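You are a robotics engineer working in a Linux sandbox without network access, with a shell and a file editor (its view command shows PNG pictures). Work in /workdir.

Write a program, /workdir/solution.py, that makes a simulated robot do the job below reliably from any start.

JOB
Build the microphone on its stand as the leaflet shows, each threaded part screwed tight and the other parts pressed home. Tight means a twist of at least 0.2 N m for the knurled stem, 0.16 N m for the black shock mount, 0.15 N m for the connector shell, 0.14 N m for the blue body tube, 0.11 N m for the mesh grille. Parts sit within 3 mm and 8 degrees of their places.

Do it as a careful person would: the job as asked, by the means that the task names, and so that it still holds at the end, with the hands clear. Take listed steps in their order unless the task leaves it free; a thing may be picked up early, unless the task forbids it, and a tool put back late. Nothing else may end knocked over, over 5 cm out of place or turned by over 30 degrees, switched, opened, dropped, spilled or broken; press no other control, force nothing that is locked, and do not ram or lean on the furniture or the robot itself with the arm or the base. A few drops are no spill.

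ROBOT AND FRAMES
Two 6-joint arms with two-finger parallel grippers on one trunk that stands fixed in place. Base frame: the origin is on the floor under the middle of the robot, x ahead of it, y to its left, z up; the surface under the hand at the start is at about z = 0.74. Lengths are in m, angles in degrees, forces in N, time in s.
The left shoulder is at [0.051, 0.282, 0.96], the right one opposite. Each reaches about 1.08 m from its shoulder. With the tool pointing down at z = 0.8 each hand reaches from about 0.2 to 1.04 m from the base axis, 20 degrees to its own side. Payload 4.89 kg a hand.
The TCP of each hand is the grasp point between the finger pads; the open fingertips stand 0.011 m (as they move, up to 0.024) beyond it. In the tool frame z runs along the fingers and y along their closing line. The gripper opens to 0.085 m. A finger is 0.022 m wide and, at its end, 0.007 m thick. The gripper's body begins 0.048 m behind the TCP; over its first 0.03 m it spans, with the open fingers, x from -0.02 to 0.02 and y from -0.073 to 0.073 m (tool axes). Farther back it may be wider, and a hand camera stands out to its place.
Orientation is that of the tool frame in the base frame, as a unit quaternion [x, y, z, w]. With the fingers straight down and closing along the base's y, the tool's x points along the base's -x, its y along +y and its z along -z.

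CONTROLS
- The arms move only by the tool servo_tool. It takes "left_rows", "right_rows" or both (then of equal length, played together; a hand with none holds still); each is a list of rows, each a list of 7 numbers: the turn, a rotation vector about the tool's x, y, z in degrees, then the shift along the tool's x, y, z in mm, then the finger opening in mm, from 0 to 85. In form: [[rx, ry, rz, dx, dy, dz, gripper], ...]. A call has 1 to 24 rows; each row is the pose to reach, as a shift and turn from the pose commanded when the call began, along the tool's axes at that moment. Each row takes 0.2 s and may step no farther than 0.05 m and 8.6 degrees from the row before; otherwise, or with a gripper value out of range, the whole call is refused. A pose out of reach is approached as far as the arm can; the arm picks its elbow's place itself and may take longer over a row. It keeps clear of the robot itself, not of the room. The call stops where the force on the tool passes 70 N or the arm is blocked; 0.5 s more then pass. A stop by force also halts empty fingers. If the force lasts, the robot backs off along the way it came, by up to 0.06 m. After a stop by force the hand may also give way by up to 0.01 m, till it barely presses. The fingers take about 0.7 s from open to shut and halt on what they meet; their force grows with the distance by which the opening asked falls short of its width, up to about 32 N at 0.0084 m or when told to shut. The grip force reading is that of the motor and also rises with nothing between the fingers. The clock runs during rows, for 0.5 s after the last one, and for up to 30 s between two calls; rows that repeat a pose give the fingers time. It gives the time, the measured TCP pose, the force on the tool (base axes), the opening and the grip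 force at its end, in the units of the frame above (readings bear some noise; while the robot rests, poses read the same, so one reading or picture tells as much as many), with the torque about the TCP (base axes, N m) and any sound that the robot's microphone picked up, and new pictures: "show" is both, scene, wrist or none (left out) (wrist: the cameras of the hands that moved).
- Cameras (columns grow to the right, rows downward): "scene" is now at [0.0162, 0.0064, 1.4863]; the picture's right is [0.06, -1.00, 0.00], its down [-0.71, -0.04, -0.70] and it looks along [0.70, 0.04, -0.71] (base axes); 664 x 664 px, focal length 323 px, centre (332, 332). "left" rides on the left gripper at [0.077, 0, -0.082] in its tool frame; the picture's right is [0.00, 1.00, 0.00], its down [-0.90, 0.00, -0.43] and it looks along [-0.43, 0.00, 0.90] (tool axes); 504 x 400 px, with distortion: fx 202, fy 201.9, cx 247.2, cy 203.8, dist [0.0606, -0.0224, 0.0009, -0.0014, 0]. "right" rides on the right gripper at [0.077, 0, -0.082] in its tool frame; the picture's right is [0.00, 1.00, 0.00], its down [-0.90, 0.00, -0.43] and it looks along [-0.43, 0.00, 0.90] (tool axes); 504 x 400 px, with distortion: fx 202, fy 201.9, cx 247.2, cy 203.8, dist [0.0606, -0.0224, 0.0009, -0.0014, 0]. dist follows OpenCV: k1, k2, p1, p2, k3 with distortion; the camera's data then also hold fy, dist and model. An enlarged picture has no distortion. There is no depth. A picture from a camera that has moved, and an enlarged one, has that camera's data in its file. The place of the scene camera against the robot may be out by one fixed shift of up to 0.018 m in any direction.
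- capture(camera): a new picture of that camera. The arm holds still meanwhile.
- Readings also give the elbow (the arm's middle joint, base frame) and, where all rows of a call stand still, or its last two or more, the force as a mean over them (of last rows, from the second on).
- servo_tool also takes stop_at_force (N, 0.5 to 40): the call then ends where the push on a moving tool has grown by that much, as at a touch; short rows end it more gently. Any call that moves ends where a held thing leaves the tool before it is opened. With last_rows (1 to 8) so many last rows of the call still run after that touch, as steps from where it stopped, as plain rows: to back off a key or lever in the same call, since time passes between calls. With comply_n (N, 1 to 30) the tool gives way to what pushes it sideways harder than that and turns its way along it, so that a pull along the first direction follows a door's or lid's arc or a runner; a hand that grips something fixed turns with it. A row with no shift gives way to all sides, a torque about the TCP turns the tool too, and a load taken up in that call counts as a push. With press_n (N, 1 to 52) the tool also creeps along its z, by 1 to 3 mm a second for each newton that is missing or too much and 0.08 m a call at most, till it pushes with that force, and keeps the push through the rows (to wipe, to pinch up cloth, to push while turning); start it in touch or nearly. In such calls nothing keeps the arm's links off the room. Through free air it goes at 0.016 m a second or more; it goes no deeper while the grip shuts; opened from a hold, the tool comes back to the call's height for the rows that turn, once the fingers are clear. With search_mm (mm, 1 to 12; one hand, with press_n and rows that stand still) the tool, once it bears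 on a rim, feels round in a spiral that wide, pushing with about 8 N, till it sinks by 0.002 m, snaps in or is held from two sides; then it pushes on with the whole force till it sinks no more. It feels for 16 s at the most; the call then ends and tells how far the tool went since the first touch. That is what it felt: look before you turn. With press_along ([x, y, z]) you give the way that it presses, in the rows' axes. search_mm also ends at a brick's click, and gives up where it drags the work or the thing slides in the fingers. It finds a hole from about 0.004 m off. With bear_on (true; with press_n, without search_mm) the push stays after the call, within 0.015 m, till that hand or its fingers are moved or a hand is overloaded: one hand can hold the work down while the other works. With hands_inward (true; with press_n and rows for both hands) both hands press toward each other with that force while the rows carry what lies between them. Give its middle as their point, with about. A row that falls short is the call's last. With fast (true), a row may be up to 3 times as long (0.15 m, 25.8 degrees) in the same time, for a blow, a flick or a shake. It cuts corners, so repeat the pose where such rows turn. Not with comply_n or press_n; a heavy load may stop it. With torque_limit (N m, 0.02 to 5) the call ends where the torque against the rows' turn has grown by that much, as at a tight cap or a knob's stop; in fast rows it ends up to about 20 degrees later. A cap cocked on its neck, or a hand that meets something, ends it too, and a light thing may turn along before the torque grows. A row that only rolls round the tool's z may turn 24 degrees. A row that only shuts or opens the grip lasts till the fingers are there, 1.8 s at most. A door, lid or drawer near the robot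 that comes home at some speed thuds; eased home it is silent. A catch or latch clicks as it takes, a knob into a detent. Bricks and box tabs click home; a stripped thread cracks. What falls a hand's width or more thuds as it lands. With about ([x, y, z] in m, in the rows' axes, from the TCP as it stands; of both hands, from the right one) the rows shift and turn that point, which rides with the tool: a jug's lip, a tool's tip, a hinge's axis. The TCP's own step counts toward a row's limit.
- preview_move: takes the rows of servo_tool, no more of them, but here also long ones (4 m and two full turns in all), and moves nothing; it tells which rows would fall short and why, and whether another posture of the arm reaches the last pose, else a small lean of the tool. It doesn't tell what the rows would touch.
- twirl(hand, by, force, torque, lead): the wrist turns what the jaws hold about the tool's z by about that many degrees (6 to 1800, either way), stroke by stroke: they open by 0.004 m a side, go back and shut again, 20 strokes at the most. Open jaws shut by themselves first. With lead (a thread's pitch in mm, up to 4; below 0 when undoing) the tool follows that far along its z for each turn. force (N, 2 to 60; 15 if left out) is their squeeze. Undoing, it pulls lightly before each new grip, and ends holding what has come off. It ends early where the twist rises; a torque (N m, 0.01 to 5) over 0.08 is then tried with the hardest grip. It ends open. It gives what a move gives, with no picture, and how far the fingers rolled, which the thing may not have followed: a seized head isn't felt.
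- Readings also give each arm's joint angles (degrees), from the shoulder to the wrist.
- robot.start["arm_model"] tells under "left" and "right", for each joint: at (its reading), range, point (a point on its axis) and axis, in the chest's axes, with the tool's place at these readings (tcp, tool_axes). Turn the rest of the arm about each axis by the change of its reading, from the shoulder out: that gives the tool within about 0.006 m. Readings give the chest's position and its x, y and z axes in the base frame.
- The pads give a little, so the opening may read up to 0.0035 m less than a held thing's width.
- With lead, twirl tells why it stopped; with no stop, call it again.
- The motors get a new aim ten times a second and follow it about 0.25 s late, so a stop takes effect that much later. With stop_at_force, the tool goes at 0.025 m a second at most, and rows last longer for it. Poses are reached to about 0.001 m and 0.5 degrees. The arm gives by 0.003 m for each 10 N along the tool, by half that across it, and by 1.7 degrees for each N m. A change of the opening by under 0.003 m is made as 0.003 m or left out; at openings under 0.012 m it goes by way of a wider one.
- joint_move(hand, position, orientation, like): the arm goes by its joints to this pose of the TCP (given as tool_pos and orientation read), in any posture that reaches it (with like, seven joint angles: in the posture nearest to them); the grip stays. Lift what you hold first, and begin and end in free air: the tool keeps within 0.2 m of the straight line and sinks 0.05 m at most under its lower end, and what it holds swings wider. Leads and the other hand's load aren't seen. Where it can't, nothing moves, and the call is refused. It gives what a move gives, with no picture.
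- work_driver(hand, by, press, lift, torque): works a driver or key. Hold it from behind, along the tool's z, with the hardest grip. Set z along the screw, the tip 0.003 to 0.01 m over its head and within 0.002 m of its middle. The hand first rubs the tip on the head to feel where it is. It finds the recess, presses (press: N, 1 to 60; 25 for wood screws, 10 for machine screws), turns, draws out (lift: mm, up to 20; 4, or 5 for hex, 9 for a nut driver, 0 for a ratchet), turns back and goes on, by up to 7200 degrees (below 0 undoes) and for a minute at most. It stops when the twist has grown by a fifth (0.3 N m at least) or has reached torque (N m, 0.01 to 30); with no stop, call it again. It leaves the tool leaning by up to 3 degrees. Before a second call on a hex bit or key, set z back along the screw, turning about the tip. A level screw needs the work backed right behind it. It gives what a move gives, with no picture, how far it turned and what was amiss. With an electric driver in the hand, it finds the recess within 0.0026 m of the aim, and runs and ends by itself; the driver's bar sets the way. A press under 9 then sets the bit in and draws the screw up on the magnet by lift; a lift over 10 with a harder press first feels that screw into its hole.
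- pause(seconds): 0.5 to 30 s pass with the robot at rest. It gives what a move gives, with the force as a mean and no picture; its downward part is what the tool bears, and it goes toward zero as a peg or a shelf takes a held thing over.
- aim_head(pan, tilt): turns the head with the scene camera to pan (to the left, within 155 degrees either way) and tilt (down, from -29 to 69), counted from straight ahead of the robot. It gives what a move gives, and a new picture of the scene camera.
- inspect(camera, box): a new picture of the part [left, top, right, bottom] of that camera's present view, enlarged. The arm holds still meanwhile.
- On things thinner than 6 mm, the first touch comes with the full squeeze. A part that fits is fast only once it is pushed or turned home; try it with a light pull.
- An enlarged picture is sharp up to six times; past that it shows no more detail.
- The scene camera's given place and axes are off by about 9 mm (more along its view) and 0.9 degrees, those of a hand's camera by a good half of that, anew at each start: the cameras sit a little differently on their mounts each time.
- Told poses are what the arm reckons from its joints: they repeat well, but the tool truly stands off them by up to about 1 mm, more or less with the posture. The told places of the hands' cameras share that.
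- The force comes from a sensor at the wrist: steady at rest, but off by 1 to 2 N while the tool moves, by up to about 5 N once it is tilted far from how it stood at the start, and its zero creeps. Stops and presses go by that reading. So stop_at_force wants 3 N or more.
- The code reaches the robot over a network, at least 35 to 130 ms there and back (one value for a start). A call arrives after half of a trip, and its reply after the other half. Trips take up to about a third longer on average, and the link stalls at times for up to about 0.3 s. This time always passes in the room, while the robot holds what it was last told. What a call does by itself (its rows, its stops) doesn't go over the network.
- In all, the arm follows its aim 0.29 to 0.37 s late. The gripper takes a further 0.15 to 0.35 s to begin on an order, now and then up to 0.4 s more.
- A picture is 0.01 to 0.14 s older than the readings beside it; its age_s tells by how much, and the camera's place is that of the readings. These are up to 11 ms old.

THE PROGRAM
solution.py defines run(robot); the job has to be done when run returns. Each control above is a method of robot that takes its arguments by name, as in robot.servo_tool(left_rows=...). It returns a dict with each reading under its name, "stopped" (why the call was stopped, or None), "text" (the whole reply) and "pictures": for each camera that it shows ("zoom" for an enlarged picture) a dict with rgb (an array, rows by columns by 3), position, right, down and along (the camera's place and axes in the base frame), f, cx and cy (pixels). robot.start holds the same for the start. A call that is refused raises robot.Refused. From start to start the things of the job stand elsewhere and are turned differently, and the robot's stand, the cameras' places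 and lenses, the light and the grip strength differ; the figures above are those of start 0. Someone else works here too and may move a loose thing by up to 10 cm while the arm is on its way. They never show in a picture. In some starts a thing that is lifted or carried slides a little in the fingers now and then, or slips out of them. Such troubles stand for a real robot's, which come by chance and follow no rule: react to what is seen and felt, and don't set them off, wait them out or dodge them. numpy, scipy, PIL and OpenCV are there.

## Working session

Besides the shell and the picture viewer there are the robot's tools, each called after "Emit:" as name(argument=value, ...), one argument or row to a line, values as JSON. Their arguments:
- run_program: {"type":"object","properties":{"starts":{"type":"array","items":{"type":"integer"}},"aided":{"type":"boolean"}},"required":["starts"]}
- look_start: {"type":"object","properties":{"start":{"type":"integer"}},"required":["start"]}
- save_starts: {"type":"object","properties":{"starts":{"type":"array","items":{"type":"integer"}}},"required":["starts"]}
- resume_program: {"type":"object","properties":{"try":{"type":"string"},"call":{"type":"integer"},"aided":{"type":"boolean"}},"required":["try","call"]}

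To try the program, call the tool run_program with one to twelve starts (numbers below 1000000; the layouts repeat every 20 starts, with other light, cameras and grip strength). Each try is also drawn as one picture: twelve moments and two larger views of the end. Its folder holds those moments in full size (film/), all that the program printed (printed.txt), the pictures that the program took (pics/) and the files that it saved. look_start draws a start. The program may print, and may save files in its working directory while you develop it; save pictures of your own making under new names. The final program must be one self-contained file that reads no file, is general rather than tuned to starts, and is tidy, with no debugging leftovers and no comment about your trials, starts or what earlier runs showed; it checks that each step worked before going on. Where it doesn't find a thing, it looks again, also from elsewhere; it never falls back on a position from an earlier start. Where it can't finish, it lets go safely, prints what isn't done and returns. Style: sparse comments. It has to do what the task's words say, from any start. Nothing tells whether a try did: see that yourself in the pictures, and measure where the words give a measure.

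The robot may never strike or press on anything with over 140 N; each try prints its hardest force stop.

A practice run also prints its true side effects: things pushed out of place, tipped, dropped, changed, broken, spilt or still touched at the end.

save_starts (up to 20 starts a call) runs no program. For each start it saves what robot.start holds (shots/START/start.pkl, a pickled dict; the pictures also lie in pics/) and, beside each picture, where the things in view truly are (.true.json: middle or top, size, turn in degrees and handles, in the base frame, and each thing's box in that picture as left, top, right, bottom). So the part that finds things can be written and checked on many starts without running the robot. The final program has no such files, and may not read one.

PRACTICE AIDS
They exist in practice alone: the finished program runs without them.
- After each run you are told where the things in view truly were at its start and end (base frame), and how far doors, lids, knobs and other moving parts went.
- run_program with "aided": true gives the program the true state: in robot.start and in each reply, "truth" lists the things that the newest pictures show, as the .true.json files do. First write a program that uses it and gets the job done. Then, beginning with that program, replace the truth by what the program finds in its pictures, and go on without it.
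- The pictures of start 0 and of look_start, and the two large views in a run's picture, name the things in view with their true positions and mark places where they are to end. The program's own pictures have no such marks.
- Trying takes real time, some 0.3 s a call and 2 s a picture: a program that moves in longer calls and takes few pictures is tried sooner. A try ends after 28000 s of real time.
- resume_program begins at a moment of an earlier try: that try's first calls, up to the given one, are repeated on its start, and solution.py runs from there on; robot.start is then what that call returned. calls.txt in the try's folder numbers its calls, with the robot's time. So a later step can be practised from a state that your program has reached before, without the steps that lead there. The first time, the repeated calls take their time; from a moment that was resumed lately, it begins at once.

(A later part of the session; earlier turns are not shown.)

View /workdir/runs/074_start624/film.png

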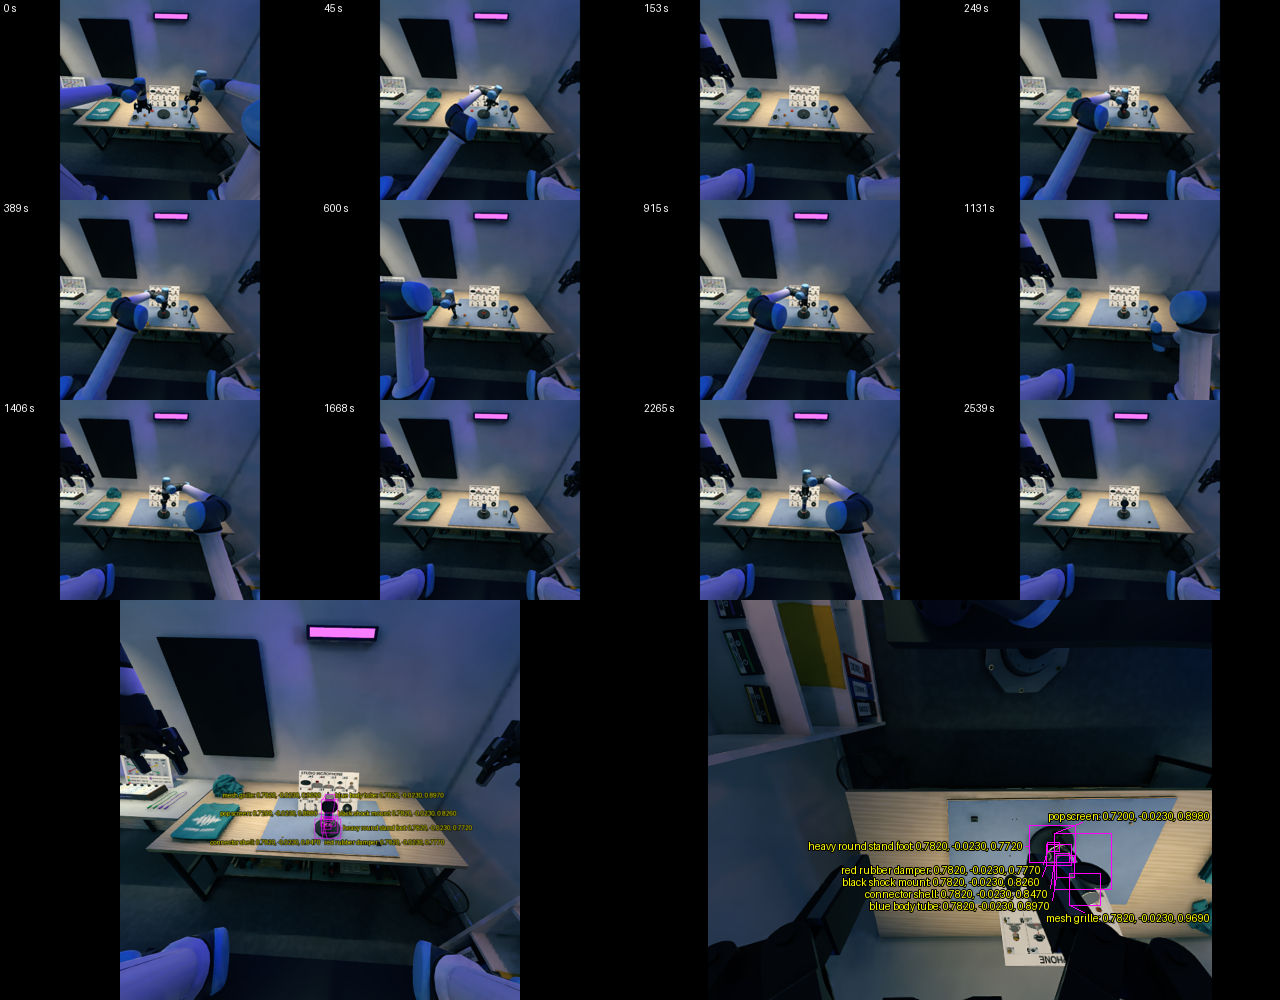

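Emit:
run_program(
  starts=[631,632,633,635,638,639],
)

```text
start 631: the program ran to its end; ended at 2634 s after 1175 calls; force stops 0; side effects: none; picture: runs/075_start631/film.png
truly, at the start (base frame, m): heavy round stand foot middle [0.491, -0.135, 0.772], turned 94.0 degrees; red rubber damper middle [0.381, 0.028, 0.757], turned -153.0 degrees; knurled stem middle [0.354, -0.24, 0.765], turned 157.0 degrees; black shock mount middle [0.394, 0.203, 0.767], turned 48.0 degrees; connector shell middle [0.345, -0.051, 0.774], turned -135.0 degrees; copper output transformer middle [0.509, 0.169, 0.764], turned -177.0 degrees; green circuit board middle [0.486, -0.29, 0.757], turned 42.0 degrees; blue body tube middle [0.604, -0.423, 0.776], turned -178.0 degrees; cream capsule deck middle [0.464, -0.537, 0.766], turned -141.0 degrees; gold microphone capsule middle [0.289, -0.271, 0.758], turned -14.0 degrees; mesh grille middle [0.452, -0.378, 0.777], turned -98.0 degrees; pop screen middle [0.358, -0.46, 0.878], turned -90.0 degrees; microphone leaflet middle [0.71, -0.16, 0.885], turned -90.0 degrees; microphone work board middle [0.548, -0.16, 0.754], turned -90.0 degrees
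truly, at the end (base frame, m): heavy round stand foot middle [0.491, -0.135, 0.772], turned 94.0 degrees; red rubber damper middle [0.492, -0.136, 0.777], turned -134.0 degrees; black shock mount middle [0.491, -0.135, 0.826], turned 61.0 degrees; connector shell middle [0.491, -0.135, 0.847], turned -163.0 degrees; copper output transformer middle [0.491, -0.135, 0.873], turned 91.0 degrees; blue body tube middle [0.491, -0.135, 0.897], turned -127.0 degrees; mesh grille middle [0.491, -0.135, 0.969], turned 71.0 degrees; pop screen middle [0.553, -0.131, 0.898], turned -86.0 degrees
circuit board: the fingers did not get hold of the circuit board

start 632: the program ran to its end; ended at 2676 s after 1168 calls; force stops 0; side effects: none; picture: runs/075_start632/film.png
truly, at the start (base frame, m): heavy round stand foot middle [0.629, -0.046, 0.772], turned -90.0 degrees; red rubber damper middle [0.736, 0.218, 0.757], turned 129.0 degrees; knurled stem middle [0.456, 0.043, 0.765], turned 155.0 degrees; black shock mount middle [0.529, 0.279, 0.767], turned 41.0 degrees; connector shell middle [0.649, 0.245, 0.774], turned -25.0 degrees; copper output transformer middle [0.526, 0.169, 0.764], turned -76.0 degrees; green circuit board middle [0.468, -0.184, 0.757], turned -177.0 degrees; blue body tube middle [0.461, -0.271, 0.776], turned -20.0 degrees; cream capsule deck middle [0.616, -0.417, 0.766], turned 42.0 degrees; gold microphone capsule middle [0.715, -0.402, 0.758], turned -163.0 degrees; mesh grille middle [0.691, -0.317, 0.777], turned 148.0 degrees; pop screen middle [0.513, -0.346, 0.878], turned -90.0 degrees; microphone work board middle [0.704, -0.047, 0.754], turned -90.0 degrees; microphone leaflet middle [0.866, -0.047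, 0.885], turned -90.0 degrees
truly, at the end (base frame, m): heavy round stand foot middle [0.629, -0.046, 0.772], turned -90.0 degrees; red rubber damper middle [0.629, -0.045, 0.777], turned 83.0 degrees; knurled stem middle [0.629, -0.046, 0.801], turned -105.0 degrees; black shock mount middle [0.629, -0.046, 0.826], turned -26.0 degrees; connector shell middle [0.629, -0.046, 0.847], turned -29.0 degrees; copper output transformer middle [0.629, -0.046, 0.873], turned -91.0 degrees; green circuit board middle [0.629, -0.046, 0.902], turned -91.0 degrees; blue body tube middle [0.629, -0.046, 0.897], turned 163.0 degrees; gold microphone capsule middle [0.629, -0.046, 0.976], turned 90.0 degrees; mesh grille middle [0.629, -0.046, 0.969], turned -5.0 degrees; pop screen middle [0.567, -0.046, 0.898], turned -90.0 degrees
circuit board: the circuit board slipped out of the fingers
capsule: the capsule has moved

start 633: the program ran to its end; ended at 2373 s after 1038 calls; force stops 0; side effects: none; picture: runs/075_start633/film.png
truly, at the start (base frame, m): heavy round stand foot middle [0.614, 0.048, 0.772], turned -108.0 degrees; red rubber damper middle [0.499, 0.218, 0.757], turned -79.0 degrees; knurled stem middle [0.591, 0.386, 0.765], turned -140.0 degrees; black shock mount middle [0.479, 0.394, 0.767], turned -28.0 degrees; connector shell middle [0.605, 0.323, 0.774], turned 118.0 degrees; copper output transformer middle [0.683, 0.342, 0.764], turned 63.0 degrees; green circuit board middle [0.449, -0.083, 0.757], turned -118.0 degrees; blue body tube middle [0.621, -0.32, 0.776], turned -143.0 degrees; cream capsule deck middle [0.559, -0.191, 0.766], turned -102.0 degrees; gold microphone capsule middle [0.417, -0.179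, 0.758], turned 96.0 degrees; mesh grille middle [0.651, -0.182, 0.777], turned -123.0 degrees; pop screen middle [0.479, -0.265, 0.878], turned -90.0 degrees; microphone leaflet middle [0.828, 0.037, 0.885], turned -90.0 degrees; microphone work board middle [0.666, 0.036, 0.754], turned -90.0 degrees
truly, at the end (base frame, m): heavy round stand foot middle [0.615, 0.048, 0.772], turned -108.0 degrees; red rubber damper middle [0.615, 0.048, 0.777], turned -113.0 degrees; knurled stem middle [0.615, 0.048, 0.801], turned 86.0 degrees; black shock mount middle [0.615, 0.048, 0.826], turned -23.0 degrees; connector shell middle [0.615, 0.048, 0.847], turned -145.0 degrees; copper output transformer middle [0.615, 0.048, 0.873], turned 73.0 degrees; blue body tube middle [0.615, 0.048, 0.897], turned 150.0 degrees; mesh grille middle [0.615, 0.048, 0.969], turned -138.0 degrees; pop screen middle [0.556, 0.067, 0.898], turned -108.0 degrees

start 635: the program ran to its end; ended at 378 s after 194 calls; force stops 0; side effects: none; picture: runs/075_start635/film.png
truly, at the start (base frame, m): heavy round stand foot middle [0.482, 0.038, 0.772], turned -89.0 degrees; red rubber damper middle [0.338, -0.015, 0.757], turned 154.0 degrees; knurled stem middle [0.539, 0.247, 0.765], turned 9.0 degrees; black shock mount middle [0.377, 0.352, 0.767], turned -53.0 degrees; connector shell middle [0.564, 0.311, 0.774], turned -152.0 degrees; copper output transformer middle [0.314, 0.116, 0.764], turned 74.0 degrees; green circuit board middle [0.431, -0.137, 0.757], turned -167.0 degrees; blue body tube middle [0.525, -0.321, 0.776], turned -157.0 degrees; cream capsule deck middle [0.616, -0.276, 0.766], turned -152.0 degrees; gold microphone capsule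 middle [0.311, -0.275, 0.758], turned -144.0 degrees; mesh grille middle [0.447, -0.277, 0.777], turned -172.0 degrees; pop screen middle [0.371, -0.263, 0.878], turned -89.0 degrees; microphone leaflet middle [0.718, 0.042, 0.885], turned -89.0 degrees; microphone work board middle [0.557, 0.04, 0.754], turned -89.0 degrees
truly, at the end (base frame, m): heavy round stand foot middle [0.482, 0.038, 0.772], turned -89.0 degrees; red rubber damper middle [0.476, 0.03, 0.792], turned 153.0 degrees; knurled stem middle [0.539, 0.249, 0.765], turned 99.0 degrees; black shock mount middle [0.377, 0.352, 0.767], turned -53.0 degrees; connector shell middle [0.564, 0.311, 0.774], turned -152.0 degrees; copper output transformer middle [0.314, 0.116, 0.764], turned 74.0 degrees; green circuit board middle [0.431, -0.137, 0.757], turned -167.0 degrees; blue body tube middle [0.523, -0.318, 0.776], turned 116.0 degrees; cream capsule deck middle [0.616, -0.276, 0.766], turned -152.0 degrees; gold microphone capsule middle [0.312, -0.275, 0.758], turned -144.0 degrees; mesh grille middle [0.447, -0.274, 0.777], turned 102.0 degrees; pop screen middle [0.371, -0.263, 0.878], turned -89.0 degrees
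damper: the damper slipped out of the fingers
damper: the damper is not where it was
damper: the damper is not where it was
damper: the damper is not where it was
damper: the damper is not where it was
damper: the damper is not where it was
Stopped: the damper can't be found. Not built in: damper, stem, mount, shell, transformer, circuit board, tube, deck, capsule, grille, pop screen.

start 638: the program ran to its end; ended at 2380 s after 1089 calls; force stops 0; side effects: none; picture: runs/075_start638/film.png
truly, at the start (base frame, m): heavy round stand foot middle [0.584, -0.002, 0.772], turned -90.0 degrees; red rubber damper middle [0.401, -0.035, 0.757], turned 9.0 degrees; knurled stem middle [0.562, 0.279, 0.765], turned -149.0 degrees; black shock mount middle [0.478, 0.254, 0.767], turned -167.0 degrees; connector shell middle [0.496, 0.352, 0.774], turned 5.0 degrees; copper output transformer middle [0.61, 0.348, 0.764], turned 25.0 degrees; green circuit board middle [0.425, -0.35, 0.757], turned -72.0 degrees; blue body tube middle [0.578, -0.161, 0.776], turned 96.0 degrees; cream capsule deck middle [0.719, -0.333, 0.766], turned -37.0 degrees; gold microphone capsule middle [0.58, -0.308, 0.758], turned 107.0 degrees; mesh grille middle [0.632, -0.365, 0.777], turned -175.0 degrees; pop screen middle [0.467, -0.301, 0.878], turned -90.0 degrees; microphone work board middle [0.659, -0.002, 0.754], turned -90.0 degrees; microphone leaflet middle [0.82, -0.003, 0.885], turned -90.0 degrees
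truly, at the end (base frame, m): heavy round stand foot middle [0.584, -0.002, 0.772], turned -90.0 degrees; red rubber damper middle [0.584, -0.002, 0.777], turned 24.0 degrees; knurled stem middle [0.584, -0.002, 0.801], turned 34.0 degrees; black shock mount middle [0.584, -0.002, 0.826], turned -85.0 degrees; connector shell middle [0.584, -0.002, 0.847], turned -74.0 degrees; copper output transformer middle [0.584, -0.002, 0.873], turned -94.0 degrees; blue body tube middle [0.584, -0.002, 0.897], turned -151.0 degrees; cream capsule deck middle [0.584, -0.002, 0.949], turned -39.0 degrees; gold microphone capsule middle [0.584, -0.002, 0.976], turned 88.0 degrees; mesh grille middle [0.584, -0.002, 0.969], turned -32.0 degrees; pop screen middle [0.522, -0.001, 0.898], turned -90.0 degrees

start 639: the program ran to its end; ended at 2310 s after 1049 calls; force stops 0; side effects: none; picture: runs/075_start639/film.png
truly, at the start (base frame, m): heavy round stand foot middle [0.607, 0.07, 0.772], turned -174.0 degrees; red rubber damper middle [0.47, -0.059, 0.757], turned 39.0 degrees; knurled stem middle [0.401, 0.108, 0.765], turned -140.0 degrees; black shock mount middle [0.463, 0.297, 0.767], turned -166.0 degrees; connector shell middle [0.626, 0.272, 0.774], turned 73.0 degrees; copper output transformer middle [0.457, 0.055, 0.764], turned 0.0 degrees; green circuit board middle [0.448, -0.402, 0.757], turned 61.0 degrees; blue body tube middle [0.519, -0.361, 0.776], turned 19.0 degrees; cream capsule deck middle [0.518, -0.128, 0.766], turned -15.0 degrees; gold microphone capsule middle [0.681, -0.29, 0.758], turned -152.0 degrees; mesh grille middle [0.421, -0.202, 0.777], turned -4.0 degrees; pop screen middle [0.458, -0.31,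 0.878], turned -90.0 degrees; microphone work board middle [0.648, -0.01, 0.754], turned -90.0 degrees; microphone leaflet middle [0.81, -0.01, 0.885], turned -90.0 degrees
truly, at the end (base frame, m): heavy round stand foot middle [0.607, 0.07, 0.772], turned -174.0 degrees; red rubber damper middle [0.607, 0.071, 0.777], turned 60.0 degrees; knurled stem middle [0.607, 0.07, 0.801], turned 31.0 degrees; black shock mount middle [0.607, 0.07, 0.826], turned -167.0 degrees; connector shell middle [0.607, 0.07, 0.847], turned 75.0 degrees; copper output transformer middle [0.607, 0.07, 0.873], turned 4.0 degrees; blue body tube middle [0.607, 0.07, 0.897], turned -73.0 degrees; cream capsule deck middle [0.607, 0.07, 0.949], turned 17.0 degrees; gold microphone capsule middle [0.607, 0.07, 0.976], turned -174.0 degrees; mesh grille middle [0.607, 0.07, 0.969], turned -94.0 degrees; pop screen middle [0.601, 0.132, 0.898], turned -174.0 degrees
deck: the deck is not where it was
```

```bash
cd /workdir; cmp solution.py runs/075_start635/solution.py && echo same; ls runs/075_start635/pics/*.png | tail -14; python - <<'EOF'
import cv2,numpy as np,glob
z=sorted(glob.glob('runs/075_start635/pics/*_zoom.png'))
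cv2.imwrite('/tmp/v.png',np.hstack([cv2.resize(cv2.imread(f),(630,500)) for f in z[-2:]]))
ims=[]
for d in sorted(glob.glob('runs/07[45]_start*')):
    im=cv2.imread(sorted(glob.glob(d+'/film/*.png'))[-1]); h,w=im.shape[:2]
    im=cv2.resize(im[int(.2*h):int(.75*h),int(.15*w):int(.9*w)],(480,352)); cv2.putText(im,d[-3:],(5,22),0,.8,(0,255,255),2); ims.append(im)
cv2.imwrite('/tmp/ends.png',np.vstack([np.hstack(ims[i:i+4]) for i in (0,4,8)]))
EOF
```

```text
same
runs/075_start635/pics/192_zoom.png
runs/075_start635/pics/195_zoom.png
runs/075_start635/pics/199_zoom.png
runs/075_start635/pics/202_scene.png
runs/075_start635/pics/203_zoom.png
runs/075_start635/pics/204_zoom.png
runs/075_start635/pics/205_zoom.png
runs/075_start635/pics/206_zoom.png
runs/075_start635/pics/207_zoom.png
runs/075_start635/pics/208_zoom.png
runs/075_start635/pics/211_zoom.png
runs/075_start635/pics/215_zoom.png
runs/075_start635/pics/219_zoom.png
runs/075_start635/pics/223_zoom.png
```

View /tmp/v.png

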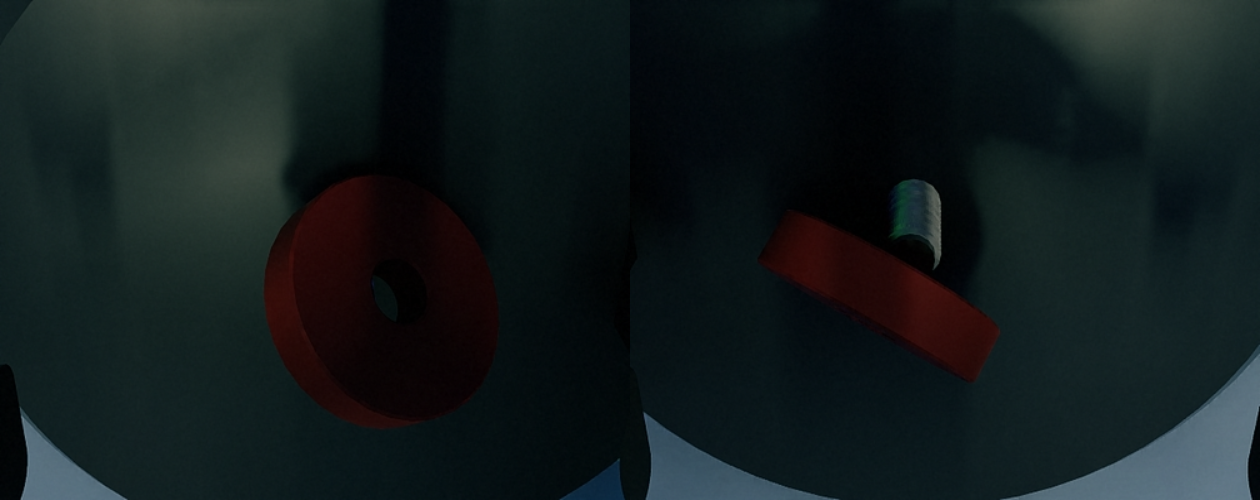

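View /tmp/ends.png

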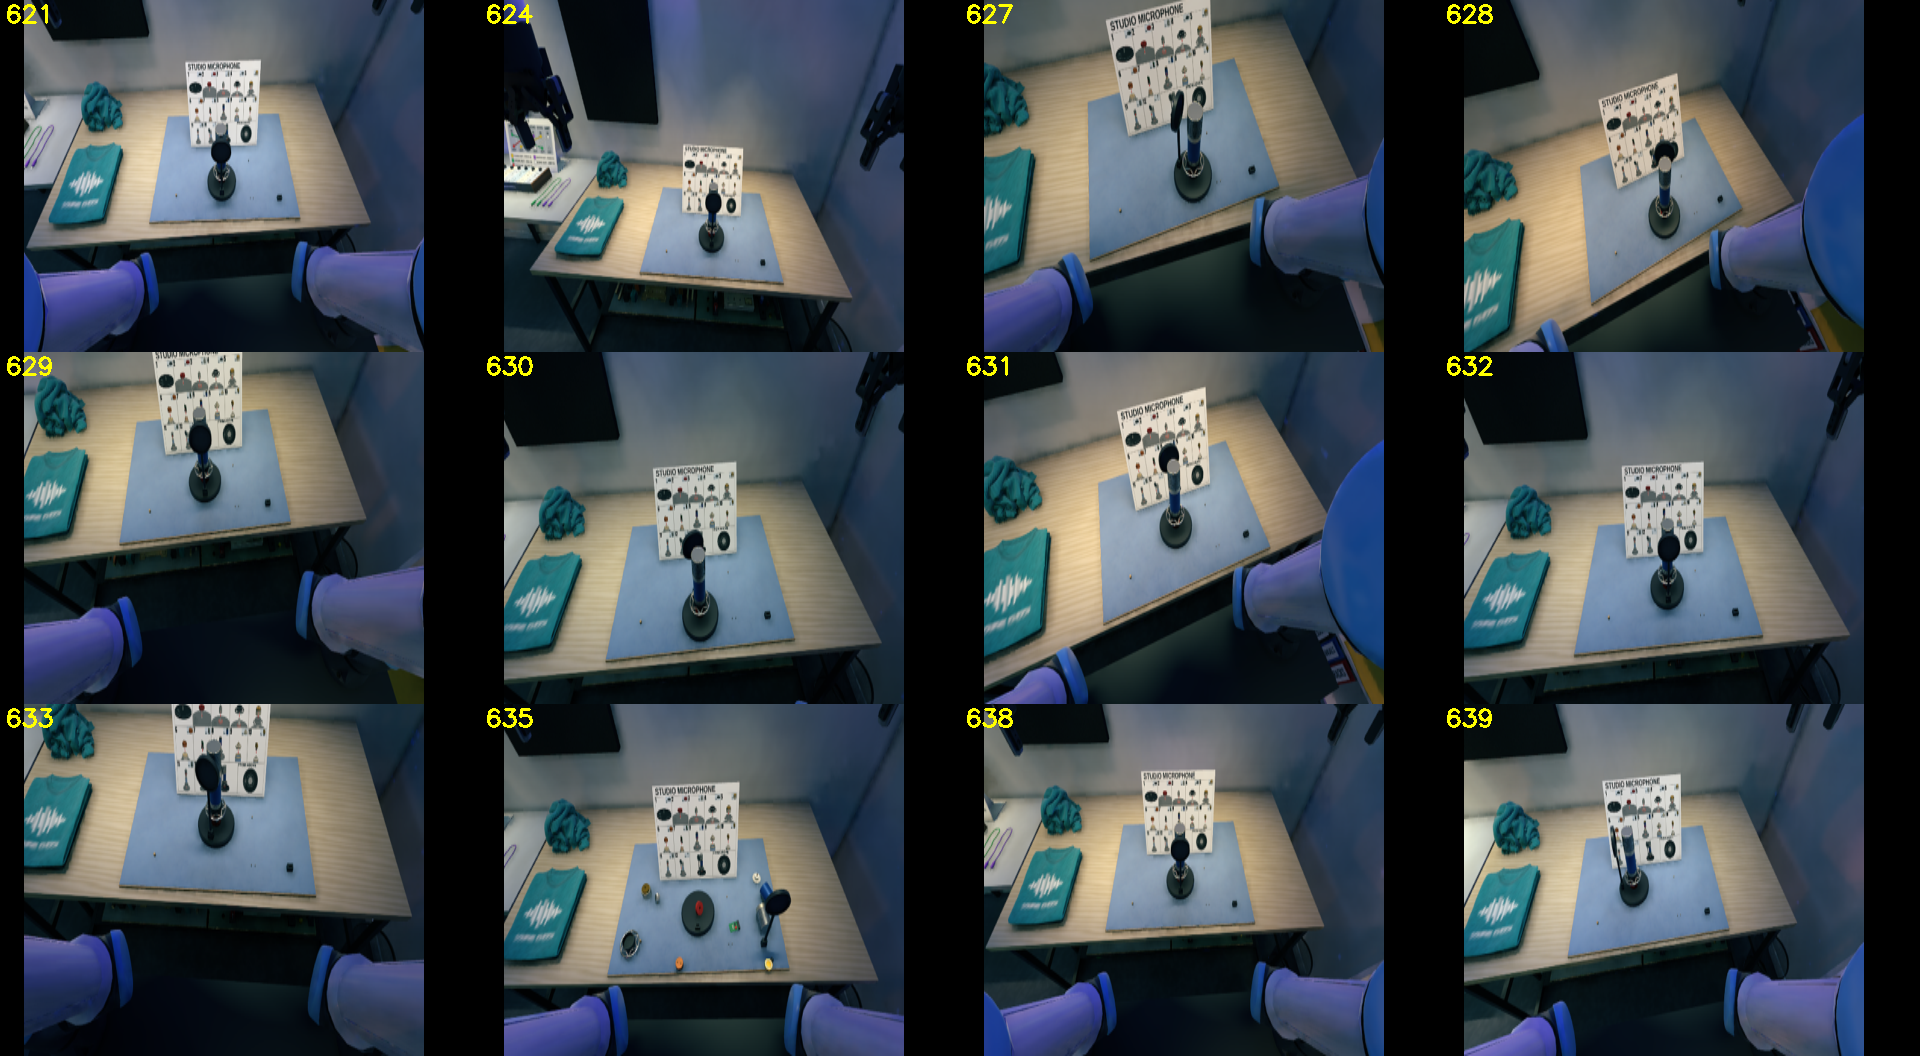

